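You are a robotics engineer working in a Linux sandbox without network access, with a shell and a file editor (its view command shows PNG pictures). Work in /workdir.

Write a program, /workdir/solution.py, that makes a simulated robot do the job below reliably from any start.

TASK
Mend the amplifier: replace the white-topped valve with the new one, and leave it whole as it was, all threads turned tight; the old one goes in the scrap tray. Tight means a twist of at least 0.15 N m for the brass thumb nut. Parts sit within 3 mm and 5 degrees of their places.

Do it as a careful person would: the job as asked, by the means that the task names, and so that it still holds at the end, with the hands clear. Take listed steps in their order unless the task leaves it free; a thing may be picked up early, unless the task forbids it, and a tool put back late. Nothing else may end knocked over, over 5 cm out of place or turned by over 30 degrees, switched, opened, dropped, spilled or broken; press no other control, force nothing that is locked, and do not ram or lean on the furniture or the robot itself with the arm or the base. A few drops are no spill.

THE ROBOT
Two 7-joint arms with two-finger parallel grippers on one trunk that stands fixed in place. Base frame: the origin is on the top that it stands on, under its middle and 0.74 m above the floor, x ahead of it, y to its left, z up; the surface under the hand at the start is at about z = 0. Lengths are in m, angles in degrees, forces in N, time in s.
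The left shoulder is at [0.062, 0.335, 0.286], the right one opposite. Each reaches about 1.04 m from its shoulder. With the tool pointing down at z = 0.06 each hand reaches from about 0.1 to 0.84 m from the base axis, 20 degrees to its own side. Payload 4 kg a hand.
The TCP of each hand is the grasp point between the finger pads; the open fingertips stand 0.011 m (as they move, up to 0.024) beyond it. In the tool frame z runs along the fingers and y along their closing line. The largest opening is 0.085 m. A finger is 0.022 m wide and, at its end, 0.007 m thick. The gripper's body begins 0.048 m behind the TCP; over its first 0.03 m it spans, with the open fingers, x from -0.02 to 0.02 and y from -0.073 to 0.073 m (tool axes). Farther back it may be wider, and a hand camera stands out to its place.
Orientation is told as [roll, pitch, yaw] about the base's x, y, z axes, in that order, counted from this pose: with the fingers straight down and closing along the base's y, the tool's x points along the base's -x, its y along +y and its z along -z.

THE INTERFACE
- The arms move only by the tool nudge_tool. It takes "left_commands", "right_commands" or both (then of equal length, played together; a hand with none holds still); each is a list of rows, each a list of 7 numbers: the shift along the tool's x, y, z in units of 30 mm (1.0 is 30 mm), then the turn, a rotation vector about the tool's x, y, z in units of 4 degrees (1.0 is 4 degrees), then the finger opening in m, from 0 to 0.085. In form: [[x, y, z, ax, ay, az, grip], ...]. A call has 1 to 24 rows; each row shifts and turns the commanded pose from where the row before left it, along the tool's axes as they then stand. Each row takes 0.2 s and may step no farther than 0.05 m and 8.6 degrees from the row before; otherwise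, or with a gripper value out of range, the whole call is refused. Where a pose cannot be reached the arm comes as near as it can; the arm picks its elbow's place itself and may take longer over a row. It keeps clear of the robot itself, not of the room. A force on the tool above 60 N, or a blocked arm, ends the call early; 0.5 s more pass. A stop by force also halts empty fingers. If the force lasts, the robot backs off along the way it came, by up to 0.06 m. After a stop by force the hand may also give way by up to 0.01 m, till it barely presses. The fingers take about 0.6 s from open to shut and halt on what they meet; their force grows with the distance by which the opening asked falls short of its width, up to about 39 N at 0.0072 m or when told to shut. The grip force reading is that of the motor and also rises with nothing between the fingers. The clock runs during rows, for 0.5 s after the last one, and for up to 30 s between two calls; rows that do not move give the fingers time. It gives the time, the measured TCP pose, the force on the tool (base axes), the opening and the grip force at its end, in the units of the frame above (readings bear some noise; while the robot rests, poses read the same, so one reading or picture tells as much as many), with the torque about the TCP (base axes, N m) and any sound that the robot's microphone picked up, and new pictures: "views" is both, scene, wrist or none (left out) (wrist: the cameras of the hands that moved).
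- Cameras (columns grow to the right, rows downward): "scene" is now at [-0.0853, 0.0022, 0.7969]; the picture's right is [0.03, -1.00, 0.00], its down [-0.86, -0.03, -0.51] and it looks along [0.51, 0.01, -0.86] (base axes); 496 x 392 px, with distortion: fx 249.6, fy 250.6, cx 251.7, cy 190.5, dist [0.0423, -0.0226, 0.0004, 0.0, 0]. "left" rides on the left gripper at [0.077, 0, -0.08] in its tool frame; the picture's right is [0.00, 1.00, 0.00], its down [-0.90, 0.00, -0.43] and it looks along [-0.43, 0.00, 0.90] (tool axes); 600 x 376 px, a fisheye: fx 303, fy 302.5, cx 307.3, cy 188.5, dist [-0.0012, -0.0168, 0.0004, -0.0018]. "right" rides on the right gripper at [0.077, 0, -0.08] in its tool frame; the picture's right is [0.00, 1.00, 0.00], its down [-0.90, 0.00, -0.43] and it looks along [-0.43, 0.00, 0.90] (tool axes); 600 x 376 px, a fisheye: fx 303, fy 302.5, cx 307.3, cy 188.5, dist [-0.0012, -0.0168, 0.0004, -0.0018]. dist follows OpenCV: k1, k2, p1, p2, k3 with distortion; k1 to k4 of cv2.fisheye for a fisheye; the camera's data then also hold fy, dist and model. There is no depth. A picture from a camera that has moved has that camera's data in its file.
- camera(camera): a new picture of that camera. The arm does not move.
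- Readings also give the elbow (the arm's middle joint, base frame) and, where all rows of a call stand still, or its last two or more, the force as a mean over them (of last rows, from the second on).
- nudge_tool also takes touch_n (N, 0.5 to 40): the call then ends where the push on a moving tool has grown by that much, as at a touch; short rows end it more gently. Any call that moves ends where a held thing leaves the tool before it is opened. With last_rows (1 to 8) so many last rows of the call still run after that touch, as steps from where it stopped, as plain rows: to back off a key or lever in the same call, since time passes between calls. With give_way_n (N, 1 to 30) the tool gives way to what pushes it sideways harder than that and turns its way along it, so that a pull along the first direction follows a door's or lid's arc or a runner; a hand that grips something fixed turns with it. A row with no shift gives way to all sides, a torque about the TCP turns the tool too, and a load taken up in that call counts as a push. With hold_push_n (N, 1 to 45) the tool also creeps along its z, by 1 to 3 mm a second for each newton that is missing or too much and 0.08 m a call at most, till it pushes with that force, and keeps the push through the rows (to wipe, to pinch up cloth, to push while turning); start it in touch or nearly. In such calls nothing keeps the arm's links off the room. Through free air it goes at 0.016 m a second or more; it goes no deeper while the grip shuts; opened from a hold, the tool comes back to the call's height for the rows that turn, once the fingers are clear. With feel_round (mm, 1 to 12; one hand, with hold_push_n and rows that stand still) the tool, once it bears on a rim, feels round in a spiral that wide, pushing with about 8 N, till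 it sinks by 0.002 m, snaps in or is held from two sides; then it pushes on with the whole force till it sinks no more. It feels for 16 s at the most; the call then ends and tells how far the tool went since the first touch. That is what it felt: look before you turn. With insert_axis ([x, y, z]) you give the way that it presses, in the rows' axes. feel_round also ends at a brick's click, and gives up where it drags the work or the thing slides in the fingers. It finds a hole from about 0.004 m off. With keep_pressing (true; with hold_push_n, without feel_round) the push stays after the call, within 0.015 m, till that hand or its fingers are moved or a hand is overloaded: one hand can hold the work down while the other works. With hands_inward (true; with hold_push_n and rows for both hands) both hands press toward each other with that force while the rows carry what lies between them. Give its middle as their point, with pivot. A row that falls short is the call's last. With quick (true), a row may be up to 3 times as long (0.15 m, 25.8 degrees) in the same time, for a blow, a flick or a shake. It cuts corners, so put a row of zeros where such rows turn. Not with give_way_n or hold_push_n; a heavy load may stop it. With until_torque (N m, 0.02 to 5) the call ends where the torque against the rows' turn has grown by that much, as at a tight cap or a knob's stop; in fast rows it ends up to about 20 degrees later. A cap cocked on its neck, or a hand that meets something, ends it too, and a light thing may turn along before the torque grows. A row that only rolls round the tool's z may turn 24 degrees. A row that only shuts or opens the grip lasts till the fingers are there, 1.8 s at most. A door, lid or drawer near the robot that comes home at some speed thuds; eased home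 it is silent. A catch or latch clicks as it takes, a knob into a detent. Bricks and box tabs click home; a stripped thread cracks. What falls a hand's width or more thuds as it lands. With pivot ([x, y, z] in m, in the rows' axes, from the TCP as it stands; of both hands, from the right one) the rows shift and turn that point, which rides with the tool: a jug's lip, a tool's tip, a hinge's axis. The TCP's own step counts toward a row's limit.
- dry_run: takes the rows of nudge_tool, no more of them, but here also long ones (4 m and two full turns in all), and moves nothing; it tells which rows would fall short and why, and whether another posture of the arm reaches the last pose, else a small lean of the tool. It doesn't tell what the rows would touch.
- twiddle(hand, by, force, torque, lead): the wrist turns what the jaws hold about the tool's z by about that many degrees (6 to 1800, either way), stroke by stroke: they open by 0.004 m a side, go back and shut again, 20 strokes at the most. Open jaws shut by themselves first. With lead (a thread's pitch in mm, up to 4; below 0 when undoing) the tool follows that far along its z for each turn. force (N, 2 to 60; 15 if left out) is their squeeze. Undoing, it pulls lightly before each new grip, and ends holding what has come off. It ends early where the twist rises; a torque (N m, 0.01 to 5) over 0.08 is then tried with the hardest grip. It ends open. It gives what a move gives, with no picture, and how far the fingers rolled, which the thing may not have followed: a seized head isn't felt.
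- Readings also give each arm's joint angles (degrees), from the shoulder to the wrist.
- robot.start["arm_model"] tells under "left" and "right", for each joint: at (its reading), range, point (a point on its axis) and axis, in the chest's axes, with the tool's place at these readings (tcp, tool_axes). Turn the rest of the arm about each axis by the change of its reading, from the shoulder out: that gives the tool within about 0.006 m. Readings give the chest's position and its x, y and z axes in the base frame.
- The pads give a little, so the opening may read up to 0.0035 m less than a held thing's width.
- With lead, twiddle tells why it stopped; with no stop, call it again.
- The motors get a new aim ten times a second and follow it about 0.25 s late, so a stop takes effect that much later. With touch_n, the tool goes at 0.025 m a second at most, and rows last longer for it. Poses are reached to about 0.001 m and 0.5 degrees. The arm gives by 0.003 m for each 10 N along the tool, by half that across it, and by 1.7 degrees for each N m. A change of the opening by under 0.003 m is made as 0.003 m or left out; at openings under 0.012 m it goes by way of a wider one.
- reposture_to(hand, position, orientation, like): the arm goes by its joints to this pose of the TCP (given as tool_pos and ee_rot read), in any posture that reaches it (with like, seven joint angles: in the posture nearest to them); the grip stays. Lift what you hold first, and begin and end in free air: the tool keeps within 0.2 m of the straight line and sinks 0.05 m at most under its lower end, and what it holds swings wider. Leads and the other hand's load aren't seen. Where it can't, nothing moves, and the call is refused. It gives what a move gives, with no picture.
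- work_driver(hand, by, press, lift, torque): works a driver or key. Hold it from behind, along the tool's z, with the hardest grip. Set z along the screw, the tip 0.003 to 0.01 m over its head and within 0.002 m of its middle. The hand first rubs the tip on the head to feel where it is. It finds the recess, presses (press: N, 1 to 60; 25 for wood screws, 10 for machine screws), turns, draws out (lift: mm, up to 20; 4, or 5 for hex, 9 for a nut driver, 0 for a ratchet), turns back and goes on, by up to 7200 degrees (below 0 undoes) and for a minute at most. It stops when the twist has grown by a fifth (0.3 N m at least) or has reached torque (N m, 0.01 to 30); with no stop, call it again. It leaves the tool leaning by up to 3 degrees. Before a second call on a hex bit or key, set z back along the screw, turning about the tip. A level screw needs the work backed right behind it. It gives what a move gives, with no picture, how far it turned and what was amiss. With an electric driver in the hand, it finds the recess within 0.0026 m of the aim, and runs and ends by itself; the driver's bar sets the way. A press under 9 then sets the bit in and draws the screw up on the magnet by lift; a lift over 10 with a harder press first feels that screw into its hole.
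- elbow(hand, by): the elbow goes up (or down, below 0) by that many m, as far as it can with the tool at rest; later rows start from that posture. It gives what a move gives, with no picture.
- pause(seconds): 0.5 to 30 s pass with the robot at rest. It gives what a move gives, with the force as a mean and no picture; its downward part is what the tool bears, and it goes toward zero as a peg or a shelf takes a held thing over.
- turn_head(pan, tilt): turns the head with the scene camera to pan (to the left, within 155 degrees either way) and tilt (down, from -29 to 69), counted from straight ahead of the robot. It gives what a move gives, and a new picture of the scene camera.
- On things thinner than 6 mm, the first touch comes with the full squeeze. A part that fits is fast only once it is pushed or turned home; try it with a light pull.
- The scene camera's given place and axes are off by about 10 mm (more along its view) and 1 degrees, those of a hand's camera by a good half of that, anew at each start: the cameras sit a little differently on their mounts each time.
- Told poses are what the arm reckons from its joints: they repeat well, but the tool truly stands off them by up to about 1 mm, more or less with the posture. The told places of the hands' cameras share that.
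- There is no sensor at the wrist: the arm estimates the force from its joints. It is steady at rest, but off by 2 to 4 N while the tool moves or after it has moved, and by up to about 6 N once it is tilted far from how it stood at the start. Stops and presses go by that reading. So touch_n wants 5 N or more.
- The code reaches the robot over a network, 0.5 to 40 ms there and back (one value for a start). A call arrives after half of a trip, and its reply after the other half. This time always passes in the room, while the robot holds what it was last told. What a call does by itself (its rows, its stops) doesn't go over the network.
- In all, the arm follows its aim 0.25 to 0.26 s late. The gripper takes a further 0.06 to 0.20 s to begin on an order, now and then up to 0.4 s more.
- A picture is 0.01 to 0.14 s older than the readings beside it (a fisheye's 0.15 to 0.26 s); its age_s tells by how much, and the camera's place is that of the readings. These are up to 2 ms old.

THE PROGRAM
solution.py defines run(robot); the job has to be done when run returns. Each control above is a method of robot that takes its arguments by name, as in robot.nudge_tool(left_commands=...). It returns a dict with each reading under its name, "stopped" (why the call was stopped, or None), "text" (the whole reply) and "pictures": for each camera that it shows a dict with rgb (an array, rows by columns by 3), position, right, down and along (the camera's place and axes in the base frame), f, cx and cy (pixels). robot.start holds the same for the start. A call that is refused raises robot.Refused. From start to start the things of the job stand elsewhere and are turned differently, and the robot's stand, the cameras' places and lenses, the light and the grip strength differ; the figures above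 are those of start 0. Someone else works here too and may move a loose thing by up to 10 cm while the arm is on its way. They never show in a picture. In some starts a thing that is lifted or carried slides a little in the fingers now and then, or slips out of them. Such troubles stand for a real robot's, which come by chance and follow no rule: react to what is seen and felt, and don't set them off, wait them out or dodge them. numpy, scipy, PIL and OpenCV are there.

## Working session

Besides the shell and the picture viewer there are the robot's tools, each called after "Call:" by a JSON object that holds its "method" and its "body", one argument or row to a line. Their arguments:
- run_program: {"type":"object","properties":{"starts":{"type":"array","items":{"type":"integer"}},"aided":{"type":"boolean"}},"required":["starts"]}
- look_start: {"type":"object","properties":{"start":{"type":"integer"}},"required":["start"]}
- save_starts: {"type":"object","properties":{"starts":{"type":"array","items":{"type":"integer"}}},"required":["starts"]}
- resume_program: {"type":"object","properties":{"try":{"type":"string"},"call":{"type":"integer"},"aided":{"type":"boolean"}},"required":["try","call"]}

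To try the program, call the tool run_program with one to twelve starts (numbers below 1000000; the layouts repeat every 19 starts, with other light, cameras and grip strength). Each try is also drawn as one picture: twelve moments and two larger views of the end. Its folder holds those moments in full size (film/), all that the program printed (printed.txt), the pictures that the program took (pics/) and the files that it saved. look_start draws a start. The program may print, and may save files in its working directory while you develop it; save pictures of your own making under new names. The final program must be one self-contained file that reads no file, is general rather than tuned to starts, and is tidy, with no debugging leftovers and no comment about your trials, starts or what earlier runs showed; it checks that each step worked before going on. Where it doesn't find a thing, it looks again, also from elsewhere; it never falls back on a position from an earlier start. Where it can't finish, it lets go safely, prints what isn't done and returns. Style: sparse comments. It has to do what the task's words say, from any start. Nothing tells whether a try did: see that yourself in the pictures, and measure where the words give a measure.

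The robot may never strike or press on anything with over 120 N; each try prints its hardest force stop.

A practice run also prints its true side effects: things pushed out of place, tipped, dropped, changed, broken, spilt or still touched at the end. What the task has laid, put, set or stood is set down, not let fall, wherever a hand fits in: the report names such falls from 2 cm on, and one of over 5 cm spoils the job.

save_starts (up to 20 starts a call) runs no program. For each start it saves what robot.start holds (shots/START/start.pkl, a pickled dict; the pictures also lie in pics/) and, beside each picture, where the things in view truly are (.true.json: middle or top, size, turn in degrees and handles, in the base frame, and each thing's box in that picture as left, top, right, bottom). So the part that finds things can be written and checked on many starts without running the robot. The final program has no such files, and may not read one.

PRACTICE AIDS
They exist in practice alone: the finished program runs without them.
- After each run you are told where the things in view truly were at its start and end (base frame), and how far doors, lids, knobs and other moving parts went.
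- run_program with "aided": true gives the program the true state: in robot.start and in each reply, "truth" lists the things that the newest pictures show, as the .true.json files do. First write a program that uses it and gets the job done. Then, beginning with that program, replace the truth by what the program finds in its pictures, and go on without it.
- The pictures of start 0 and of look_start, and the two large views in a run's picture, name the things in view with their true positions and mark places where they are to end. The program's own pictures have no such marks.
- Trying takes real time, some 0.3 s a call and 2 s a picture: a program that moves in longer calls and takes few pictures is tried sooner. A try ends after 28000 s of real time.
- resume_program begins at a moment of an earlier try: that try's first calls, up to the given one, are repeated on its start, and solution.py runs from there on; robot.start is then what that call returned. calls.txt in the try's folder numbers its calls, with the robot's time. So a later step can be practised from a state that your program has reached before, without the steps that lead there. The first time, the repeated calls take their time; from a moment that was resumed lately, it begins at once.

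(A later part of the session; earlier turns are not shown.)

```bash
cd /workdir; sed -n 1,420p dev/job.py
```

```text
# ---------------------------------------------------------------- the job

HAND = np.vstack([lattice(part, 0.015) for part in (
    PALM, box((-0.04, 0.04), (-0.04, 0.04), (-0.078, -0.35)), box((0.04, 0.1), (-0.025, 0.025), (-0.062, -0.2)))])
BASE_GRIP, GLASS_GRIP, GRIP_DEPTH = 0.024, 0.0664, 0.013
NUT_GRIP, CAGE_GRIP = 0.0265, 0.0815
NUT_OPENING, CAGE_OPENING, VALVE_OPENING, PASSING_OPENING = 0.038, 0.068, 0.044, 0.056
STROKE = 264
MEETING = np.array([0.33, 0.0, 0.25])
ATTEMPTS = 4


def hand_points(*gaps):
    return np.vstack([lattice(part, 0.006) for gap in gaps for part in finger_boxes(gap)] + [HAND])


def clearance(points, things):
    return min(thing.distance(points).min() for thing in things)


def base_grasp(valve):
    """The hand's pose on the base of a valve whose x axis points at the hand, the camera on the side of the pins."""
    R = axes(-valve.R[:, 0], -valve.R[:, 2])
    return valve.at([0, 0, BASE_GRIP]) - GRIP_DEPTH * R[:, 2], R


def laid_valve(middle, way):
    return new_valve(middle - VALVE_MIDDLE * way, axes(way, UP))


def by_top(load):
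    return load.thing.R[2, 2] < -0.9


def by_base(load):
    return load.width == BASE_WIDTH and load.thing.R[0, 2] < 0


class Job:
    def __init__(self, robot):
        self.link = Link(robot)
        self.left, self.right = self.link.arms
        self.board = self.amp = self.socket = self.cage_grip = None
        self.loose = {}
        self.nut_out = 0.0
        self.tried_socket = False

    def other(self, arm):
        return self.right if arm is self.left else self.left

    def use(self, arm):
        self.other(arm).park()
        return arm

    @property
    def holder(self):
        return next((arm for arm in self.link.arms if arm.load), None)

    def fixtures(self):
        """The robot's own posts, the block on the board and the leaflet behind it."""
        return self.link.posts + [
            Thing([], self.board.at([-0.064, -0.2, 0]), self.board.R, bulk=[box((-0.022, 0.022), (-0.022, 0.022), (0, 0.025))]),
            Thing([], self.board.at([0.145, 0, 0]), self.board.R @ rot(Y, 25), bulk=[box((0, 0.02), (-0.26, 0.26), (0, 0.3))])]

    def obstacles(self, but=None, amp=None):
        return self.fixtures() + (amp or [self.amp]) + [thing for name, thing in self.loose.items() if name != but]

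    # ---- looking

    def survey(self):
        picture = self.link.state['pictures'].get('scene')
        for pan in (0, 30, -30, None):
            self.board = picture and spot_board(View(picture, Camera()))
            if self.board or pan is None:
                break
            picture = self.link.call('turn_head', pan=pan, tilt=62)['pictures']['scene']
        require(self.board, 'the parts board was not found')
        for arm in self.link.arms:
            if not arm.parked:
                side = np.sign(arm.chain.shoulder[1])
                arm.move(np.array([min(arm.p[0], 0.3), side * max(side * arm.p[1], 0.15), 0.34]), within=0.02)
        views = self.calibrate(self.use(self.right)) + self.calibrate(self.use(self.left))
        for name, end in itertools.product(('tray', 'new valve'), (0.24, -0.24)):
            place = self.board.at([-0.06, end, 0])
            found = name not in self.loose and self.spot(name, sorted(views, key=lambda view: apart(view.t, place))[:4], place)
            if found:
                self.loose[name] = found

    def calibrate(self, arm):
        """Finds how the hand's camera really sits by fitting the board, the chassis and the nut from all round."""
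        arm.camera.mount = np.zeros(6)
        centre, views, poses = self.amp or self.board, [], []
        for wrist, y, z in ((0, 0, 0.28), (135, 0, 0.22), (45, 0.12, 0.26), (45, -0.12, 0.26), (-45, 0, 0.22),
                            (-135, -0.12, 0.26), (-135, 0.12, 0.26)):
            p = centre.at([0 if self.amp else -0.02, y, z])
            arm.cross(p, arm.upright(p, wrist), within=0.02)
            views.append(arm.picture())
            poses.append((arm.p, arm.R, arm.gap))
        fit(views, [self.board], (30, 20, 10, 5), arm.camera)
        balance(arm.camera, views, self.board)
        guesses = [spot_amplifier(view, centre.p, centre.yaw) for view in views]
        options = [guess for guess in guesses + [self.amp] if guess]
        for option in options:
            fit(views, [option], (20, 12, 6, 3))
        self.amp = best_borne_out(views, options, centre.p, 0.15)
        require(self.amp, 'the amplifier was not found')
        fit(views, [self.board, self.amp], (10, 5), arm.camera)
        balance(arm.camera, views, self.board)
        nut = new_nut(self.amp.at([0, 0, CAGE_TOP]))
        support = fit(views, [self.board, self.amp, nut], camera=arm.camera)
        note('calibrate', list(support.values()), self.amp.p, self.amp.yaw, nut.p, arm.camera.mount)
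        require(support[BOARD] > 120 and support[CHASSIS] > 120 and support[NUT] > 30, 'the camera could not be checked')
        for view, pose in zip(views, poses):
            view.hide_hand(*pose)
        return views

    def look_round(self, arm, place, z=0.21, wrists=(90, -90)):
        """Views of the place from above, by default from two opposite sides."""
        p = np.r_[place[:2], max(z, 0.245) if arm.load else z]
        out = (p - arm.chain.shoulder) * [1, 1, 0]
        p = self.link.away(p + unit(out) * (np.clip(np.linalg.norm(out), 0.27, 0.62) - np.linalg.norm(out)))
        views = []
        for wrist in sorted(wrists, key=lambda wrist: abs(wrist - arm.q[6])):
            arm.cross(p, arm.upright(p, wrist), p[2], within=0.02)
            views.append(arm.look())
        return views

    def sight_amplifier(self, arm):
        """Fits the amplifier anew, and follows it if it has been moved."""
        for _ in range(4):
            before = self.amp
            views = self.look_round(arm, before.p)
            guesses = [before, spot_amplifier(views[-1], before.p, before.yaw)]
            found = best_borne_out(views, fits_round(views, guesses, 0.006), before.middle, 0.15)
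            self.amp = found or before
            if found and apart(found.p, before.p) < 0.015:
                fit(views, [found], (3, 2.5))
                note('amp', self.amp.p, self.amp.yaw, np.array([round(borne_out([view], self.amp), 2) for view in views]))
                return views
        raise Trouble('the amplifier was not found')

    def spot(self, name, views, near):
        """The loose thing as these views show it near that place, or None."""
        known = self.loose.get(name)
        if name == 'nut':
            upper = [Thing([], self.amp.p, self.amp.R, bulk=self.amp.bulk[2:])]
            views = [view.without(self.obstacles(name, upper)) for view in views]
            guesses = [spot_nut(view, near, self.board, self.amp) for view in views]
            return best_borne_out(views, fits_round(views, guesses, 0.004), near, 0.55)
        views = [view.without(self.obstacles(name)) for view in views]
        if name == 'tray':
            guesses = [spot_tray(view, near) for view in views] + [known]
            return best_borne_out(views, fits_round(views, guesses, 0.01), near, 0.35)
        if name == 'cage':
            guesses = [spot_cage(view, near, self.board) for view in views] + [known and known.p[2] < 0.015 and known]
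            return best_borne_out(views, fits_round(views, guesses, 0.012), near, 0.4)
        valve = spot_valve(views, near, self.board)
        if valve:
            note('top level', name, top_level(views, valve))
        return valve

    def search(self, arm, name):
        """Finds a loose thing from above, where it was last or else anywhere round the board."""
        known = self.loose.get(name)
        ring = ((-0.06, -0.2), (-0.06, 0.2), (-0.14, 0), (0.07, -0.2), (0.07, 0.2), (-0.02, -0.36), (-0.02, 0.36), (0, 0))
        places = [self.board.at([x, y, 0]) for x, y in ring]
        if known:
            places = sorted(places + [known.middle], key=lambda place: apart(place, known.middle))
        for place in places:
            for _ in range(3):
                found = self.spot(name, self.look_round(arm, place), place)
                if found is None:
                    break
                self.loose[name] = found
                if apart(found.middle, place) < CLOSE:
                    note('found', name, found.middle, found.yaw, heading(found.R[:, 2]), known and np.r_[known.middle, known.yaw])
                    return found
                place = found.middle
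        raise Trouble(f'the {name} was not found')

    def free_spot(self, arm, size, tool_z, ends):
        """The place on the bare board with most room for something of this size."""
        footprint = lattice(box((-size[0] / 2, size[0] / 2), (-size[1] / 2, size[1] / 2), (0,)), 0.012) @ self.board.R.T
        for end in ends:
            centre = self.board.at([0.05, end * 0.2, BOARD_TOP])
            grid, colours, shown = self.look_round(arm, centre + 0.025 * X, 0.24, (0,))[0].plan(centre, 0.2, 0.004)
            bare = cv2.medianBlur(((is_board(colours) > 0.5) & shown).astype(np.uint8), 5)
            room = cv2.distanceTransform(bare, cv2.DIST_L2, 3) * 0.004
            options = []
            for p in grid[20:-20:2, 20:-20:2].reshape(-1, 3):
                cells = np.round((p + footprint - grid[0, 0]) / 0.004).astype(int)
                options.append((room[cells[:, 0], cells[:, 1]].min(), tuple(p)))
            for margin, p in sorted(options, reverse=True):
                p, at = np.array(p), np.r_[p[:2], tool_z]
                if margin > 0.008 and arm.ease(at, arm.rolled(at, DOWN, 0)) > 0 and self.amp.distance(at[None]) > 0.06:
                    return p
        raise Trouble('no room was found on the board')

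    # ---- picking up and setting down

    def reach_for(self, arm, p, R, opening, clear, name):
        """Brings the open hand from that far back down onto its grasp, feeling its way."""
        arm.open(opening)
        arm.cross(p - clear * R[:, 2], R, within=0.001)
        require(not arm.feel(p, 0.005), f'the fingers met something beside the {name}')

    def pick_up(self, arm, name, grasp, width, opening):
        """Takes an upright thing that stands aside; where it still stands as it was set down, that place is the truer."""
        left_at, thing = self.loose.get(name), self.search(arm, name)
        if left_at and np.linalg.norm(thing.p - left_at.p) < 0.002 and abs(wrap(thing.yaw - left_at.yaw, 180)) < 2:
            thing = self.loose[name] = left_at
        self.reach_for(arm, *grasp(thing), opening, 0.04, name)
        require(still_there(arm.look(), thing), f'the {name} is not where it was')
        arm.take(name, thing, width)
        del self.loose[name]

    def touch_down(self, arm, p, R, z=0.21):
        arm.cross(p + 0.045 * UP, R, z)
        if not arm.feel(p + 0.006 * UP, 0.005):
            arm.feel(p - 0.015 * UP, 0.0015)
        require(abs(arm.p[2] - p[2]) < 0.014, f'something is in the way of the {arm.load.name}')

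    def set_down(self, arm, place, p, R, opening, z=0.21):
        self.touch_down(arm, p, R, z)
        place.p[:2] += (arm.p - p)[:2]
        self.loose[arm.load.name] = place
        arm.open(opening)
        arm.back_off(0.06)

    def lying_place(self, arm, middle, way):
        """How to lay the held valve there, whichever way round is easier on the arm and clearer of other things."""
        points, obstacles = hand_points(VALVE_OPENING), self.obstacles('tray')

        def merit(place):
            p, R = arm.placing(place)
            return min(arm.ease(p, R), clearance(p + points @ R.T, obstacles) / 0.01)

        place = max((laid_valve(middle, sign * way) for sign in (1, -1)), key=merit)
        note('lying place', merit(place), place.middle)
        require(arm.ease(*arm.placing(place)) > 0, f'the place for the {arm.load.name} is out of reach')
        return place

    def put_aside(self, arm, spot=None):
        """Sets what the hand holds down on the bare board."""
        name = arm.load.name
        if name == 'nut':
            spot = self.nut_spot(arm) if spot is None else spot
            self.set_down(arm, new_nut(spot), spot + NUT_GRIP * UP, arm.rolled(spot + NUT_GRIP * UP, DOWN, 0), NUT_OPENING)
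        elif name == 'cage':
            place = new_cage(self.cage_spot(arm) if spot is None else spot, self.board.yaw)
            self.set_down(arm, place, place.at([0, 0, CAGE_GRIP]), place.R @ self.cage_grip, CAGE_OPENING, 0.255)
        else:
            arm = self.hold_level()
            spot = self.free_spot(arm, (0.06, 0.095), 0.04, (-1, 1))
            place = self.lying_place(arm, spot + BASE_WIDTH / 2 * UP, self.board.R[:, 1])
            self.set_down(arm, place, *arm.placing(place), BASE_WIDTH + 0.008, 0.24)

    # ---- the nut

    def nut_on_stud(self, views):
        nut = new_nut(self.amp.at([0, 0, CAGE_TOP + NUT_PITCH * min(self.nut_out, NUT_TURNS)]))
        support = fit(views, [nut])[NUT]
        note('nut', nut.p, support, borne_out(views, nut))
        return nut if borne_out(views, nut) > 0.4 and apart(nut.p, self.amp.p) < 0.004 else None

    def stud_grasp(self, arm, roll):
        p = self.amp.at([0, 0, CAGE_TOP + NUT_GRIP + NUT_PITCH * min(self.nut_out, NUT_TURNS)])
        return p, arm.rolled(p, DOWN, roll * arm.chain.roll_sign)

    def take_nut(self, arm):
        def grasp(nut):
            p, points = nut.at([0, 0, NUT_GRIP]), hand_points(NUT_OPENING)
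            turns = [arm.rolled(p, DOWN, wrist) for wrist in (0, 30, -30, 60, -60, 90, -90, 120, -120)]
            return p, max(turns, key=lambda R: min(clearance(p + points @ R.T, self.obstacles('nut')), 0.01))

        nut = self.nut_on_stud(self.sight_amplifier(arm))
        if nut:
            self.loose.pop('nut', None)
            self.unscrew(arm, nut)
        else:
            self.pick_up(arm, 'nut', grasp, NUT_WIDTH, NUT_OPENING)

    def unscrew(self, arm, nut):
        self.amp.p[:2] = nut.p[:2]
        self.reach_for(arm, *self.stud_grasp(arm, STROKE / 2), NUT_OPENING, 0.035, 'nut')
        for _ in range(14):
            arm.arrive(*self.stud_grasp(arm, STROKE / 2), 0.0012)
            arm.take('nut', nut, NUT_WIDTH)
            last = self.nut_out + STROKE / 360 > NUT_TURNS
            if last:
                arm.line(arm.aim_p + 0.001 * UP)
            self.stroke(arm, -STROKE)
            if last and not arm.feel(arm.aim_p + 0.008 * UP, 0.001):
                self.nut_out = NUT_TURNS
                arm.back_off(0.02, 0.006)
                return
            arm.open(NUT_OPENING)
            arm.spin(STROKE)
        raise Trouble('the nut did not come off')

    def stroke(self, arm, deg, **options):
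        before = arm.q[6]
        stopped = arm.spin(deg, 0 if 'hold_push_n' in options else NUT_PITCH * deg / 360, **options)
        self.nut_out -= (arm.q[6] - before) * arm.chain.roll_sign / 360
        return stopped

    def nut_spot(self, arm):
        return self.free_spot(arm, (0.05, 0.05), 0.035, (-1, 1))

    def remove_nut(self):
        arm = self.use(self.left)
        spot = self.nut_spot(arm)
        if not arm.load:
            self.take_nut(arm)
        self.put_aside(arm, spot)

    def start_nut(self, arm):
        self.sight_amplifier(arm)
        p, R = self.stud_grasp(arm, -STROKE / 2)
        arm.travel(p + 0.035 * UP, R)
        arm.move(p + 0.018 * UP, R, step=0.01, within=0.0006)
        arm.feel(p - 0.005 * UP, 0.0015, 6)
        if arm.p[2] > p[2] + 0.007:
            arm.wait(2, hold_push_n=6, feel_round=4)
        require(-0.003 < arm.p[2] - p[2] < 0.007, 'the nut does not go onto the stud')
        self.stroke(arm, STROKE, hold_push_n=4)
        arm.open(NUT_OPENING)

    def refit_nut(self):
        arm = self.use(self.left)
        if arm.load:
            self.put_aside(arm)
        if self.nut_out < NUT_TURNS - 0.1 and self.nut_on_stud(self.sight_amplifier(arm)):
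            self.reach_for(arm, *self.stud_grasp(arm, STROKE / 2), NUT_OPENING, 0.035, 'nut')
        else:
            self.take_nut(arm)
            self.nut_out = NUT_TURNS
            self.start_nut(arm)
        while self.nut_out > 0.5 + STROKE / 360:
            arm.spin((-STROKE / 2 - arm.q[6] * arm.chain.roll_sign))
            arm.arrive(*self.stud_grasp(arm, -STROKE / 2), 0.0012)
            arm.shut(NUT_WIDTH)
            stopped = self.stroke(arm, STROKE, until_torque=0.15)
            arm.open(NUT_OPENING)
            if stopped:
                break
        arm.spin(-arm.q[6] * arm.chain.roll_sign)
        arm.arrive(*self.stud_grasp(arm, 0), 0.0012)
        for _ in range(6):
            reply = self.link.call('twiddle', hand=arm.side, by=540, force=30, torque=0.28, lead=1000 * NUT_PITCH)
            arm.sync()
            arm.grip = arm.gap
            self.nut_out -= abs(reply['fingers rolled']) / 360
            if 'rose' in (reply['stopped'] or '') and abs(reply['fingers rolled']) < 15:
                break
        else:
            raise Trouble('the nut did not come tight')
        note('nut out', self.nut_out)
        self.nut_out = 0.0
        arm.open(NUT_OPENING)
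        arm.back_off(0.04)

    # ---- the cage

    def across(self, arm):
        """The upright hand, in the amplifier's frame, that closes from front to back and is easier on the wrist."""
        p = self.amp.at([0, 0, CAGE_TOP])
        return min((rot(UP, yaw) @ DOWN for yaw in (90, -90)), key=lambda R: abs(arm.chain.posture(p, self.amp.R @ R)[0][6]))

    def cage_on_amplifier(self, views):
        cage = new_cage(self.amp.at([0, 0, CHASSIS_TOP]), self.amp.yaw)
        gaps = see_through(views, cage.at(lattice(box((-0.022, 0.022), (-0.056, 0.056), (CAGE_HEIGHT,)), 0.003)))
        note('cage gaps', gaps)
        if gaps > 0.4:
            return None
        cage.free = [0, 1, 2, 5]
        fit(views, [cage], (12, 8, 4, 2.5))
        note('cage', cage.p, cage.yaw, borne_out(views, cage))
        return cage

    def seated(self, cage):
        return cage and np.linalg.norm(cage.p - self.amp.at([0, 0, CHASSIS_TOP])) < 0.005

    def take_cage(self, arm):
        def grasp(cage):
            return cage.at([0, 0, CAGE_GRIP]), rot(UP, wrap(cage.yaw - self.amp.yaw, 180)) @ self.amp.R @ self.cage_grip

        cage = self.cage_on_amplifier(self.sight_amplifier(arm))
        if cage:
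            if self.seated(cage):
                cage = new_cage(self.amp.at([0, 0, CHASSIS_TOP]), self.amp.yaw)
            self.reach_for(arm, *grasp(cage), CAGE_OPENING, 0.05, 'cage')
            arm.take('cage', cage, CAGE_WIDTH)
            self.loose.pop('cage', None)
        else:
            self.pick_up(arm, 'cage', grasp, CAGE_WIDTH, CAGE_OPENING)
        arm.back_off(0.02, 0.005)
        arm.back_off(0.09, 0.012)

    def cage_spot(self, arm):
        return self.free_spot(arm, (CAGE_WIDTH, 0.118), 0.09, (1, -1))

    def remove_cage(self):
        arm = self.use(self.left)
        self.cage_grip = self.across(arm)
        spot = self.cage_spot(arm)
        if not arm.load:
            self.take_cage(arm)
        self.put_aside(arm, spot)

    def refit_cage(self):
        arm = self.use(self.left)
        if arm.load:
            self.put_aside(arm)
        self.take_cage(arm)
        p, R = self.amp.at([0, 0, CHASSIS_TOP + CAGE_GRIP]), self.amp.R @ self.cage_grip
        arm.cross(p + 0.11 * UP, R, 0.255, within=0.001)
        view = arm.look()
```

```bash
cd /workdir; sed -n 420,900p dev/job.py; cat dev/wrap.py; cat dev/build.sh dev/lg.sh dev/rp.py /tmp/ed.py
```

```text
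        view = arm.look()
        note('amp still', borne_out([view], self.amp))
        require(borne_out([view], self.amp) > 0.1, 'the amplifier is not where it was')
        require(not arm.feel(p + 0.025 * UP, 0.005), 'the cage does not go over the valves')
        arm.arrive(p + 0.025 * UP, R, 0.0006)
        arm.feel(p - 0.006 * UP)
        if arm.p[2] > p[2] + 0.003:
            arm.wait(2, hold_push_n=10, feel_round=4)
            arm.feel(np.r_[arm.p[:2], p[2] - 0.006])
        require(arm.p[2] < p[2] + 0.01, 'the cage does not sit down')
        arm.open(CAGE_OPENING)
        arm.back_off(0.06)
        require(self.seated(self.cage_on_amplifier(self.sight_amplifier(arm))), 'the cage is not in its place')

    # ---- passing a valve between the hands

    def meeting(self, top):
        """The valve where the hands pass it, its x axis toward the hand that has its base."""
        toward_top = np.sign(top.chain.shoulder[1]) * Y
        R = axes(UP + 0.36 * toward_top, -toward_top)
        return new_valve(MEETING - BASE_GRIP * R[:, 2], R)

    def glass_grasp(self, top, wrist):
        valve = self.meeting(top)
        p = valve.at([0, 0, GLASS_GRIP])
        return p, top.rolled(p, axes(-valve.R[:, 2], X), wrist)

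    def inspect(self, top):
        """Shows the valve in the top hand to the other hand's camera from four sides; tells if its key was seen."""
        viewer, held = self.other(top), top.load.thing
        side = 1 if top.q[6] > 0 else -1
        top.cross(*self.glass_grasp(top, 135 * side), 0.26)
        p, R = base_grasp(self.meeting(top))
        viewer.open(PASSING_OPENING)
        viewer.cross(p - 0.05 * R[:, 2], R, min(0.26, viewer.aim_p[2]))
        camera, views = Camera(viewer.camera.gain, np.repeat([0.0007, 0.004], 3)), []
        for wrist in side * np.array([135, 45, -45, -135]):
            if views:
                top.travel(*self.glass_grasp(top, wrist))
            views.append(viewer.look().seen_from(top.p, top.R, camera))
        held.solids, held.free = [RAISED_BASE, SPIGOT], [0, 1, 2, 3, 4]
        support = fit(views, [held], (20, 12, 6, 3, 2.5), camera)
        key = line_angle(views, held, KEY_STRIPE, 45)
        note('held', held.p, held.R[:, 2], held.yaw, key, list(support.values()), top.carried.middle)
        require(support[RAISED_BASE] > 60, 'the valve in the hand was not seen well')
        if key is not None:
            held.R = held.R @ rot(UP, key)
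        return key is not None

    def pass_down(self, top):
        receiver, valve = self.other(top), top.carried
        valve = new_valve(valve.p, axes(valve.R[:, 2], self.meeting(top).R[:, 0]))
        p, R = base_grasp(valve)
        receiver.move(p - 0.04 * R[:, 2], R, within=0.001)
        require(not receiver.feel(p, 0.005), 'the hands met')
        receiver.take(top.load.name, valve, BASE_WIDTH)
        top.open(PASSING_OPENING)
        top.back_off(0.015)

    def pass_up(self, giver, turn):
        """The top hand takes the valve by its glass, with its x axis as near to turn's as the valve allows."""
        top, valve = self.other(giver), giver.carried
        p, R = valve.at([0, 0, GLASS_GRIP]), axes(-valve.R[:, 2], turn[:, 0])
        top.travel(p + (top.aim_p - p) @ R[:, 2] * R[:, 2], R, 0.001)
        require(not top.feel(p, 0.005), 'the hands met')
        top.take(giver.load.name, valve, GLASS_WIDTH)
        giver.open(PASSING_OPENING)
        giver.back_off(0.05)

    def hold_level(self):
        """Passes a valve that hangs by its top to the other hand; returns the hand that holds it from the side."""
        top = self.holder
        if by_top(top.load):
            self.inspect(top)
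            self.pass_down(top)
            top.back_off(0.045)
        return self.use(self.holder)

    def lying_grasp(self, name, valve, arms):
        """The best way for one of the arms to take the lying valve: by its base, ready to be passed on, or else anyhow."""
        points, obstacles = hand_points(BASE_WIDTH, VALVE_OPENING), self.obstacles(name)
        for along, way in ((BASE_GRIP, -1), (BASE_GRIP, 1), (0.053, -1), (0.053, 1)):
            straight = axes(-axes(valve.R[:, 2], UP)[:, 0], way * valve.R[:, 2])
            pitches = range(-30, 19 if (along, way) == (BASE_GRIP, -1) else 31, 6)
            options = []
            for roll, pitch, depth in itertools.product(range(-30, 31, 6), pitches, (0.013, 0.016, 0.019)):
                R = straight @ rot(X, roll) @ rot(Y, pitch)
                p = valve.at(along * UP) - depth * R[:, 2]
                hand = p + points @ R.T
                if (hand[:, 2] < floor_under(hand, self.board)).any():
                    continue
                low = hand[:, 2] < p[2] + 0.025
                room = min(clearance(hand[low], obstacles) / 0.004, clearance(hand[~low], obstacles) / 0.012, 1)
                for arm in arms if room > 0 else ():
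                    ease = min(arm.ease(p, R), arm.ease(p - 0.04 * R[:, 2], R))
                    if ease > 0:
                        options.append(((abs(roll) + 0.7 * abs(pitch)) / 30 + 100 * depth - 3 * room - 2 * ease, arm, p, R))
            if options:
                note('grasp', along, way, len(options), min(option[0] for option in options))
                return *min(options, key=lambda option: option[0])[1:], BASE_WIDTH if along == BASE_GRIP else GLASS_WIDTH
        raise Trouble(f'no way was found to take the {name}')

    def take_lying_valve(self, name):
        valve = self.search(self.use(self.right if self.left.parked else self.left), name)
        arm, p, R, _ = self.lying_grasp(name, valve, self.link.arms)
        self.use(arm).open(VALVE_OPENING)
        arm.cross(p - 0.07 * R[:, 2], arm.leaned(p - 0.07 * R[:, 2], R), within=0.01)
        before, valve = valve, self.spot(name, [arm.look()], valve.middle)
        require(valve, f'the {name} is not where it was')
        self.loose[name] = valve
        note('valve', valve.middle, heading(valve.R[:, 2]))
        require(apart(valve.p, before.p) < 0.03, f'the {name} is not where it was')
        arm, p, R, width = self.lying_grasp(name, valve, [arm])
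        require(angle_between(R, arm.R) < 60, f'the {name} is not as it was')
        arm.move(p - 0.04 * R[:, 2], R, within=0.001)
        require(not arm.feel(p, 0.004), f'the fingers met something beside the {name}')
        arm.take(name, new_valve(valve.p, axes(valve.R[:, 2], -R[:, 2])), width)
        del self.loose[name]
        arm.back_off(0.04, 0.012)

    # ---- the valves

    def seat(self, socket):
        return new_valve(self.amp.at(socket + VALVE_SEAT * UP), self.amp.R @ rot(UP, 180))

    def stands(self, views, socket):
        """Whether a valve stands in the socket: it then hides the red chassis behind it."""
        behind = see_through(views, self.seat(socket).at(lathe((0.06, 0.008), (0.07, 0.008))))
        note('red behind', behind)
        return behind < 0.3

    def take_valve(self, name, views):
        """Draws it from the socket if the left hand's views show it there, or else picks it up where it lies."""
        if not views or not self.stands(views, self.socket):
            return self.take_lying_valve(name)
        arm, valve = self.left, self.seat(self.socket)
        self.reach_for(arm, valve.at([0, 0, GLASS_GRIP]), self.amp.R @ self.across(arm), VALVE_OPENING, 0.07, name)
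        arm.take(name, valve, GLASS_WIDTH)
        self.loose.pop(name, None)
        arm.back_off(0.02, 0.003)
        arm.back_off(0.11)

    def take_old_valve(self):
        views = self.sight_amplifier(self.use(self.left))
        if self.socket is None:
            sockets = sorted((side * SOCKET_SPACING / 2 * Y for side in (1, -1)), key=lambda s: top_level(views, self.seat(s)))
            plain, white = (top_level(views, self.seat(socket)) for socket in sockets)
            note('domes', plain, white, sockets[1])
            require(white > 1.5 * plain, 'neither valve has a white top')
            self.socket = sockets[1]
        self.take_valve('old valve', views)

    def scrap_old_valve(self):
        if 'old valve' in self.loose:
            arm = self.use(self.right if self.left.parked else self.left)
            tray = self.search(arm, 'tray')
            if holds_valve(arm.look(), tray):
                del self.loose['old valve']
                return
        if not self.holder:
            self.take_old_valve()
        arm = self.hold_level()
        tray = self.search(arm, 'tray')
        place = self.lying_place(arm, tray.at([0, 0, TRAY_FLOOR + BASE_WIDTH / 2]), tray.R[:, 1])
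        self.touch_down(arm, *arm.placing(place), 0.24)
        require(still_there(arm.look(), tray), 'the tray is not where it was')
        self.loose['old valve'] = arm.carried
        arm.open(BASE_WIDTH + 0.008)
        arm.back_off(0.08)
        require(holds_valve(arm.look(), tray), 'the old valve does not lie in the tray')
        del self.loose['old valve']

    def present(self, giver):
        top = self.other(giver)
        giver.cross(*giver.placing(self.meeting(top)), 0.24)
        p, R = self.glass_grasp(top, 135)
        top.open(PASSING_OPENING)
        top.cross(p - 0.05 * R[:, 2], R, 0.3)
        self.pass_up(giver, R)

    def line_up_key(self, top):
        """Takes the valve anew till its key will face the socket's with the fingers clear of the stud."""
        wanted = heading(self.across(top).T @ -X)
        for _ in range(5):
            off = wrap(top.load.thing.yaw - wanted) if self.inspect(top) else 50
            note('off', off)
            if abs(off) < 25:
                self.other(top).back_off(0.07, 0.03)
                return
            p, R = self.glass_grasp(top, -off / 2 * top.chain.roll_sign)
            top.travel(p, R)
            self.pass_down(top)
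            self.pass_up(self.other(top), R @ rot(UP, off))
        raise Trouble('the key of the new valve could not be lined up')

    def insert(self, arm):
        self.sight_amplifier(arm)
        p, R = arm.placing(self.seat(self.socket))
        arm.cross(p + 0.115 * UP, R, within=0.001)
        self.tried_socket = True
        require(not arm.feel(p + 0.025 * UP, 0.005), 'the new valve met something above the socket')
        arm.arrive(p + 0.025 * UP, R, 0.0006)
        snaps = self.link.snaps
        arm.feel(p - 0.004 * UP, 0.0015, 6)
        if arm.p[2] > p[2] + 0.0085:
            arm.wait(2, hold_push_n=8, feel_round=4)
        require(arm.p[2] < p[2] + 0.0085, 'the pins do not go into the socket')
        for force in (25, 32):
            if self.link.snaps == snaps or force == 25:
                arm.wait(10, hold_push_n=force)
        require(self.link.snaps > snaps, 'the new valve does not snap home')
        arm.open(VALVE_OPENING)
        arm.back_off(0.07)

    def key_error(self, arm):
        """By how much the seated valve's stripe misses the mark of its socket, as seen from the front."""
        valve = self.seat(self.socket)
        p = valve.at([0.06, 0, 0.17 - VALVE_SEAT])
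        arm.cross(p, arm.leaned(p, self.amp.R @ DOWN), 0.2, within=0.01)
        views = [arm.look()]
        stripe, mark = line_angle(views, valve, KEY_STRIPE, 25), line_angle(views, valve, SOCKET_MARK, 25)
        note('key error', stripe, mark)
        require(stripe is not None and abs(stripe) < 25, 'the stripe of the new valve is not at the front')
        return stripe - (1.18 * mark if mark is not None and abs(mark) < 10 else 0)

    def square_new_valve(self):
        """The socket leaves the key some play: the valve is turned within it till the marks are in line."""
        arm = self.use(self.right if self.left.parked else self.left)
        for _ in range(3):
            error = self.key_error(arm)
            if abs(error) < 2.5:
                return
            p, R = self.seat(self.socket).at([0, 0, GLASS_GRIP]), self.amp.R @ self.across(arm)
            self.reach_for(arm, p, rot(UP, error / 2) @ R, VALVE_OPENING, 0.05, 'new valve')
            arm.shut(GLASS_WIDTH)
            arm.line(p, rot(UP, -error / 2) @ R)
            arm.wait(6, hold_push_n=20)
            arm.open(VALVE_OPENING)
            arm.back_off(0.07)
        raise Trouble('the new valve does not stay in line with its mark')

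    def fit_new_valve(self):
        if not self.holder:
            self.take_valve('new valve', self.tried_socket and self.sight_amplifier(self.use(self.left)))
        if not by_top(self.holder.load) and not by_base(self.holder.load):
            self.put_aside(self.holder)
            self.take_lying_valve('new valve')
        if by_base(self.holder.load):
            self.present(self.holder)
        require(by_top(self.holder.load), 'the new valve could not be taken by its base')
        self.line_up_key(self.holder)
        self.insert(self.use(self.holder))

    # ---- getting out of trouble

    def recover(self):
        """Frees both hands from whatever they are at, keeping hold of what comes along."""
        for arm in self.link.arms:
            arm.sync()
            if arm.load and not arm.holding:
                self.loose[arm.load.name], arm.load = arm.carried, None
        for arm in sorted(self.link.arms, key=lambda arm: arm.holding):
            if arm.parked or arm.holding and not arm.feel(arm.aim_p - 0.03 * arm.aim_R[:, 2], 0.003, 12):
                continue
            if arm.grip == 0 and arm.gap > 0.005:
                arm.open(min(arm.gap + 0.012, WIDE))
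            arm.line(arm.aim_p - 0.05 * arm.aim_R[:, 2], step=0.015)
            arm.open(max(arm.grip, VALVE_OPENING))

    def attempt(self, step):
        for tried in range(ATTEMPTS):
            try:
                if tried:
                    self.recover()
                step()
                return True
            except Trouble as trouble:
                print(f'{step.__name__}: {trouble}')
                note('TROUBLE', trouble)
        return False

    def let_go(self):
        self.recover()
        if self.holder:
            self.put_aside(self.holder)
        for arm in self.link.arms:
            arm.park()

    def lower_and_let_go(self):
        self.recover()
        arm = self.holder
        if arm:
            arm.feel(np.r_[arm.p[:2], 0], 0.005)
            arm.open(arm.gap + 0.012)
            arm.back_off(0.06)

    def finish(self):
        views = self.sight_amplifier(self.use(self.left))
        require(self.nut_on_stud(views) and self.seated(self.cage_on_amplifier(views)), 'the amplifier is not whole')
        self.left.rise(0.3)


def run(robot):
    job = Job(robot)
    steps = [job.survey, job.remove_nut, job.remove_cage, job.scrap_old_valve, job.fit_new_valve, job.square_new_valve,
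             job.refit_cage, job.refit_nut, job.finish]
    while steps and job.attempt(steps[0]):
        steps.pop(0)
    if steps:
        if not job.attempt(job.let_go):
            job.attempt(job.lower_and_let_go)
        print('Not done:', ', '.join(step.__name__.replace('_', ' ') for step in steps))
    else:
        print('Done.')


# ======== dev wrapper
import pickle as _pk, sys as _sys, os as _os, time as _time, traceback as _tb
np.set_printoptions(precision=4, suppress=True, linewidth=200)
_log = open('log.txt', 'w', buffering=1)
def note(*a): print(*a, file=_log)
_F = lambda v, k=1, d=1: '[' + ','.join(f'{x * k:.{d}f}' for x in v) + ']'
class _Rec:
    def __init__(s, robot, replay=None, upto=0):
        s.robot, s.Refused, s.n, s.seen = robot, robot.Refused, 0, {}
        s.tape = []
        if replay:
            with open(replay, 'rb') as f:
                try:
                    while len(s.tape) <= upto: s.tape.append(_pk.load(f))
                except EOFError: pass
        s.start = s.tape[0] if s.tape else robot.start
        s.out = open('tape.pkl', 'wb'); _pk.dump(s.start, s.out)
        s.truth(s.start)
    def truth(s, r):
        for t in r.get('truth') or []:
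            if 'centre' not in t or 'leaflet' in t['name']: continue
            name = t['name']
            if name == 'valve' and 'good' in s.seen and np.linalg.norm(np.subtract(t['centre'], s.seen['good'][0])) < 0.012: name = 'good'
            elif name == 'valve' and 'good' not in s.seen and t['centre'][2] > 0.08: name = 'good'
            v = (t['centre'], t['yaw'], t['tilt'])
            if s.seen.get(name) != v: note('        T', name, _F(v[0], 1000, 0), v[1], v[2])
            s.seen[name] = v
    def __getattr__(s, name):
        def call(**kw):
            if name != 'dry_run': s.n += 1
            if s.n < len(s.tape) and name != 'dry_run':
                old, _, r = s.tape[s.n]
                if old != name: raise SystemExit(f'replay: call {s.n} is {name}, tape has {old}')
            else:
                r = getattr(s.robot, name)(**kw)
            if name == 'dry_run': return r
            _pk.dump((name, kw, r), s.out); s.out.flush()
            side = kw.get('hand') or kw.get('camera') or ('left' if 'left_commands' in kw else 'right')
            f = _sys._getframe(1); path = []
            while f:
                if f.f_code.co_name not in ('call', 'follow', 'line', 'run', '_run', '<module>', '<lambda>', 'attempt') and f.f_code.co_filename == call.__code__.co_filename: path.append(f.f_code.co_name)
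                f = f.f_back
            opts = {k: (_F(v, 1, 0) if k == 'like' else v) for k, v in kw.items() if 'commands' not in k and k not in ('hand', 'camera', 'position', 'orientation')}
            rows = len(kw.get(side + '_commands', []))
            line = f'{s.n} {r.get("clock", "")} {".".join(path[::-1][-4:])} {side[0].upper()}{rows or ""} {opts or ""}'
            if name != 'camera' and side + '_tool_pos' in r:
                g = lambda k: r[side + '_' + k]
                extra = [x for x in r['text'].split('\n') if not x.startswith(('left_', 'right_', 'chest', 'head', 'clock', 'hardest')) and 'joints allow' not in x]
                line += f' {_F(g("tool_pos"), 1000)} {_F(g("ee_rot"))} F{_F(g("ft_force"))} g{g("finger_gap") * 1000:.1f} q{_F(g("joint angles"), 1, 0)} ' + ' | '.join(extra)
            note(line); s.truth(r)
            return r
        return call
_run = run
def run(robot):
    rec = _Rec(robot, *globals().get('REPLAY', ()))
    try: globals().get('experiment', _run)(rec)
    except Exception:
        note(_tb.format_exc()); print(_tb.format_exc()[-300:])
    note('cpu', _time.process_time())
#!/bin/bash
# builds the logged program and keeps a copy under the next run's number
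cd /workdir; dev/mk.sh dev/see.py dev/arm.py dev/job.py "$@" dev/wrap.py
n=$(ls runs | sed 's/_.*//' | sort -n | tail -1); n=$(printf %03d $((10#$n+1)))
cp solution.py dev/hist/$n.py; python -m pyflakes solution.py 2>/dev/null; python -c "compile(open('solution.py').read(),'s','exec')" && echo built $n
#!/bin/bash
# lg.sh run [from to] : notes only, or the calls from..to
f=/workdir/runs/$1/log.txt
if [ -z "$2" ]; then awk '/^[0-9]+ /{n=$1; if ($0 ~ /heard|left the tool|above 60|blocked/) print substr($0,1,60) " ..." substr($0,length($0)-60); next} /^        T/{next} {print "[" n "] " $0}' $f | cut -c1-200
else awk -v a=$2 -v b=$3 '/^[0-9]+ /{n=$1} n>=a && n<=b' $f | sed -e 's/the force on the tool changed by as much as was.*/TOUCH/' -e 's/ q\[[^]]*\]//' | cut -c1-${4:-210}; fi
# replay helpers: the job object of a run as it stood at a call, using that run's own solution
exec(open('/workdir/dev/off.py').read())
import os,glob
note=lambda *a:None
def job_at(run,n):
    src=open(f'/workdir/runs/{run}/solution.py').read() if os.path.exists(f'/workdir/runs/{run}/solution.py') else open(f'/workdir/dev/hist/{run[:3]}.py').read()
    g={'note':lambda *a:None,'print':lambda *a:None}; exec(src.split('# ======== dev wrapper')[0],g)
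    old=g['Job'](Fake(run,n))
    try:
        for st in ['survey','remove_nut','remove_cage','scrap_old_valve','fit_new_valve','square_new_valve','refit_cage','refit_nut','finish']:
            if hasattr(old,st): old.attempt(getattr(old,st))
    except End: pass
    j=Job(Fake(run,n)); j.link.state=old.link.state
    j.board=new_board(old.board.p,old.board.yaw); j.amp=new_amplifier(old.amp.p,old.amp.yaw)
    for k in ('socket','cage_grip','nut_out'): setattr(j,k,getattr(old,k))
    def conv(name,t):
        new={'nut':lambda:new_nut(t.p),'cage':lambda:new_cage(t.p,0),'tray':lambda:new_tray(t.p,0)}.get(name,lambda:new_valve(t.p,t.R))()
        new.p,new.R=t.p,t.R
        return new
    j.loose={k:conv(k,t) for k,t in old.loose.items()}
    for a,b in zip(j.link.arms,old.link.arms):
        a.camera.mount,a.camera.gain=b.camera.mount,b.camera.gain
        if b.load: a.load=Load(b.load.name,conv(b.load.name,b.load.thing),b.load.width)
    return j
def look_at(run,n,j=None):
    t=tape(run); j=j or job_at(run,n-1); arm=getattr(j,t[n][1]['camera']); j.link.state=state_at(t,n)
    v=view_at(t,n,j)
    return j,(v.without([arm.carried]) if arm.load else v)
def grid(ims,c):
    while len(ims)%c: ims.append(ims[0]*0)
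    cv2.imwrite('/workdir/v/a.png',np.vstack([np.hstack(ims[i:i+c]) for i in range(0,len(ims),c)]))
import re
def edit(path, pairs):
    s=open(path).read()
    for a,b in pairs:
        assert s.count(a)==1, (s.count(a), a[:80])
        s=s.replace(a,b)
    open(path,'w').write(s)
def between(path, a, b):
    s=open(path).read(); i=s.index(a); j=s.index(b,i+1)
    return s[i:j]
```

```bash
cd /workdir; dev/lg.sh 026_start101 | tail -40; grep -n "twiddle\|refit_nut L " runs/026_start101/log.txt | head -60 | cut -c1-420
```

```text
[239] off -79.78229322318295
[263] ridge [106.0271  70.0336]
[263] held [ 0.0005 -0.0006  0.0654] [-0.0074  0.0148 -0.9999] -20.34418418308097 70.03358857904965 [330, 74] [ 0.3305 -0.0062  0.2674]
[263] off -0.3848619831709357
[272] best [ 0.2501 -0.0098  0.0325  0.0448] [0.43 0.43 0.43 0.43 0.43 0.43]
[272] amp [ 0.2216 -0.0099  0.    ] 0.03027596552572608 [0.57 0.3 ]
282 522.1 fit_new_valve.insert.wait R10 {'hold_push_n': 25}  ...] F[-3.0,-7.6,24.6] g28.9 q[53,20,-9,124,6,37,22] heard: snap
[290] ridge [94.932  -0.0644]
[290] ridge [53.3939 -0.2325]
[290] key error -0.06438119033398948 -0.2324984654001696
[300] best [ 0.2488 -0.0106  0.0325  0.1357] [0.38 0.38 0.38 0.38 0.38 0.38]
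[300] amp [ 0.2203 -0.0107  0.    ] 0.136277420630762 [0.5  0.27]
[300] cage gaps 0.6486434747484439
[306] best [ 0.3253  0.1886  0.049  -0.1953] [0.76 0.75 0.75 0.55 0.51 0.26 0.19 0.11 0.09]
[306] found cage [0.3253 0.1886 0.049 ] -0.19532581196535126 0.0 [0.3257 0.1888 0.049  0.0467]
[312] close [0.     0.0015 0.    ] 0.3725587321348336 0.3384615384615385
[321] amp still 0.5263157894736842
[338] best [ 0.2489 -0.0107  0.0325  0.0651] [0.32 0.32 0.32 0.32 0.32 0.32]
[338] amp [ 0.2204 -0.0107  0.    ] 0.06464058724333112 [0.24 0.41]
[338] cage gaps 0.11244853905269078
[338] cage [ 0.2204 -0.0102  0.0672] 0.46571819505918016 0.4
[344] best [ 0.2488 -0.0106  0.0325  0.1161] [0.33 0.33 0.33 0.33 0.33 0.32]
[344] amp [ 0.2203 -0.0106  0.    ] 0.11423856367035569 [0.41 0.24]
[344] nut [ 0.2203 -0.0106  0.1498] 0 0.0
[350] best [ 0.3335 -0.2422  0.0155  0.    ] [1. 1. 1. 1. 1. 1.]
[350] found nut [ 0.3335 -0.2422  0.0155] 0.0 0.0 [ 0.334  -0.2417  0.0155  0.    ]
[356] close [-0.0013  0.0012  0.    ] 0.0 1.0
[364] best [ 0.2489 -0.0106  0.0325  0.1214] [0.39 0.39 0.39 0.39 0.39 0.39]
[364] amp [ 0.2204 -0.0107  0.    ] 0.1249857064210977 [0.45 0.34]
[417] TROUBLE the nut did not come tight
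[427] best [ 0.2487 -0.0105  0.0325  0.0746] [0.33 0.33 0.33 0.33 0.33 0.33]
[427] amp [ 0.2202 -0.0106  0.    ] 0.07312924494807842 [0.26 0.4 ]
[427] nut [ 0.2204 -0.0106  0.1449] 35 0.7692307692307693
[439] nut out -1.6441666666666659
[447] best [ 0.2487 -0.0108  0.0325  0.0355] [0.34 0.34 0.34 0.34 0.34 0.34]
[447] amp [ 0.2202 -0.0108  0.    ] 0.0300765352976552 [0.26 0.44]
[447] nut [ 0.2205 -0.0111  0.145 ] 35 0.7435897435897436
[447] cage gaps 0.23149492029186675
[447] cage [ 0.2202 -0.0101  0.067 ] 0.3673222001029993 0.3724832214765101
[448] cpu 30.865294468
607:412 804.2 refit_nut L {'by': 540, 'force': 30, 'torque': 0.28, 'lead': 0.8} [221.1,-10.3,171.9] [-0.2,-0.4,1.3] F[1.8,-2.2,-0.7] g38.3 q[24,30,-58,110,31,56,82] fingers rolled: 99.0 | strokes: 3 | stopped: the twist at the wrist rose to the torque asked for
609:413 830.4 refit_nut L {'by': 540, 'force': 30, 'torque': 0.28, 'lead': 0.8} [220.9,-10.0,172.3] [-0.4,0.2,62.3] F[-0.1,-0.3,-1.6] g38.3 q[34,24,-40,111,20,52,33] fingers rolled: 111.0 | strokes: 4 | stopped: the twist at the wrist rose to the torque asked for
610:414 844.2 refit_nut L {'by': 540, 'force': 30, 'torque': 0.28, 'lead': 0.8} [220.8,-9.9,172.0] [-0.2,0.4,88.9] F[0.8,-1.1,-1.2] g38.3 q[39,22,-33,111,16,51,11] fingers rolled: 31.0 | strokes: 2 | stopped: the twist at the wrist rose to the torque asked for
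612:415 857.3 refit_nut L {'by': 540, 'force': 30, 'torque': 0.28, 'lead': 0.8} [220.9,-10.0,171.9] [-0.2,0.4,61.4] F[0.5,-1.6,-0.7] g38.3 q[34,24,-40,111,19,52,35] fingers rolled: 22.0 | strokes: 2 | stopped: the twist at the wrist rose to the torque asked for
613:416 870.9 refit_nut L {'by': 540, 'force': 30, 'torque': 0.28, 'lead': 0.8} [221.4,-9.9,171.8] [-0.2,0.4,28.6] F[1.0,-1.9,-2.0] g38.3 q[29,27,-49,110,24,54,62] fingers rolled: 28.0 | strokes: 2 | stopped: the twist at the wrist rose to the torque asked for
614:417 895.0 refit_nut L {'by': 540, 'force': 30, 'torque': 0.28, 'lead': 0.8} [220.8,-10.0,172.2] [-0.2,0.0,-61.1] F[-0.6,-0.7,-1.8] g38.3 q[18,39,-73,110,42,64,134] fingers rolled: 78.0 | strokes: 4 | stopped: the twist at the wrist rose to the torque asked for
637:435 938.6 refit_nut L {'by': 540, 'force': 30, 'torque': 0.28, 'lead': 0.8} [220.5,-11.1,170.8] [0.0,-0.3,89.0] F[1.1,-1.1,-0.2] g38.3 q[76,19,15,111,-6,50,33] fingers rolled: 22.0 | strokes: 2 | stopped: the twist at the wrist rose to the torque asked for
638:436 951.8 refit_nut L {'by': 540, 'force': 30, 'torque': 0.28, 'lead': 0.8} [220.4,-10.9,170.5] [0.0,-0.4,58.4] F[0.0,-0.5,-3.5] g38.3 q[70,19,6,111,-2,50,59] fingers rolled: 22.0 | strokes: 2 | stopped: the twist at the wrist rose to the torque asked for
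639:437 993.7 refit_nut L {'by': 540, 'force': 30, 'torque': 0.28, 'lead': 0.8} [220.6,-10.4,171.4] [-0.1,-0.2,178.3] F[0.6,-2.4,1.0] g38.3 q[58,19,-8,111,3,50,-66] fingers rolled: 230.0 | strokes: 5 | stopped: the twist at the wrist rose to the torque asked for
641:438 1033.1 refit_nut L {'by': 540, 'force': 30, 'torque': 0.28, 'lead': 0.8} [221.2,-9.6,172.0] [0.0,0.0,57.6] F[1.0,-1.7,-1.7] g38.3 q[35,24,-39,110,19,52,38] fingers rolled: 291.0 | strokes: 5 | stopped: the twist at the wrist rose to the torque asked for
644:439 1044.8 refit_nut L {'by': 540, 'force': 30, 'torque': 0.28, 'lead': 0.8} [221.3,-9.5,171.8] [0.1,0.0,57.4] F[-1.4,-3.4,-0.7] g38.3 q[35,24,-40,110,19,52,39] fingers rolled: 1.0 | strokes: 2 | stopped: the twist at the wrist rose to the torque asked for
```

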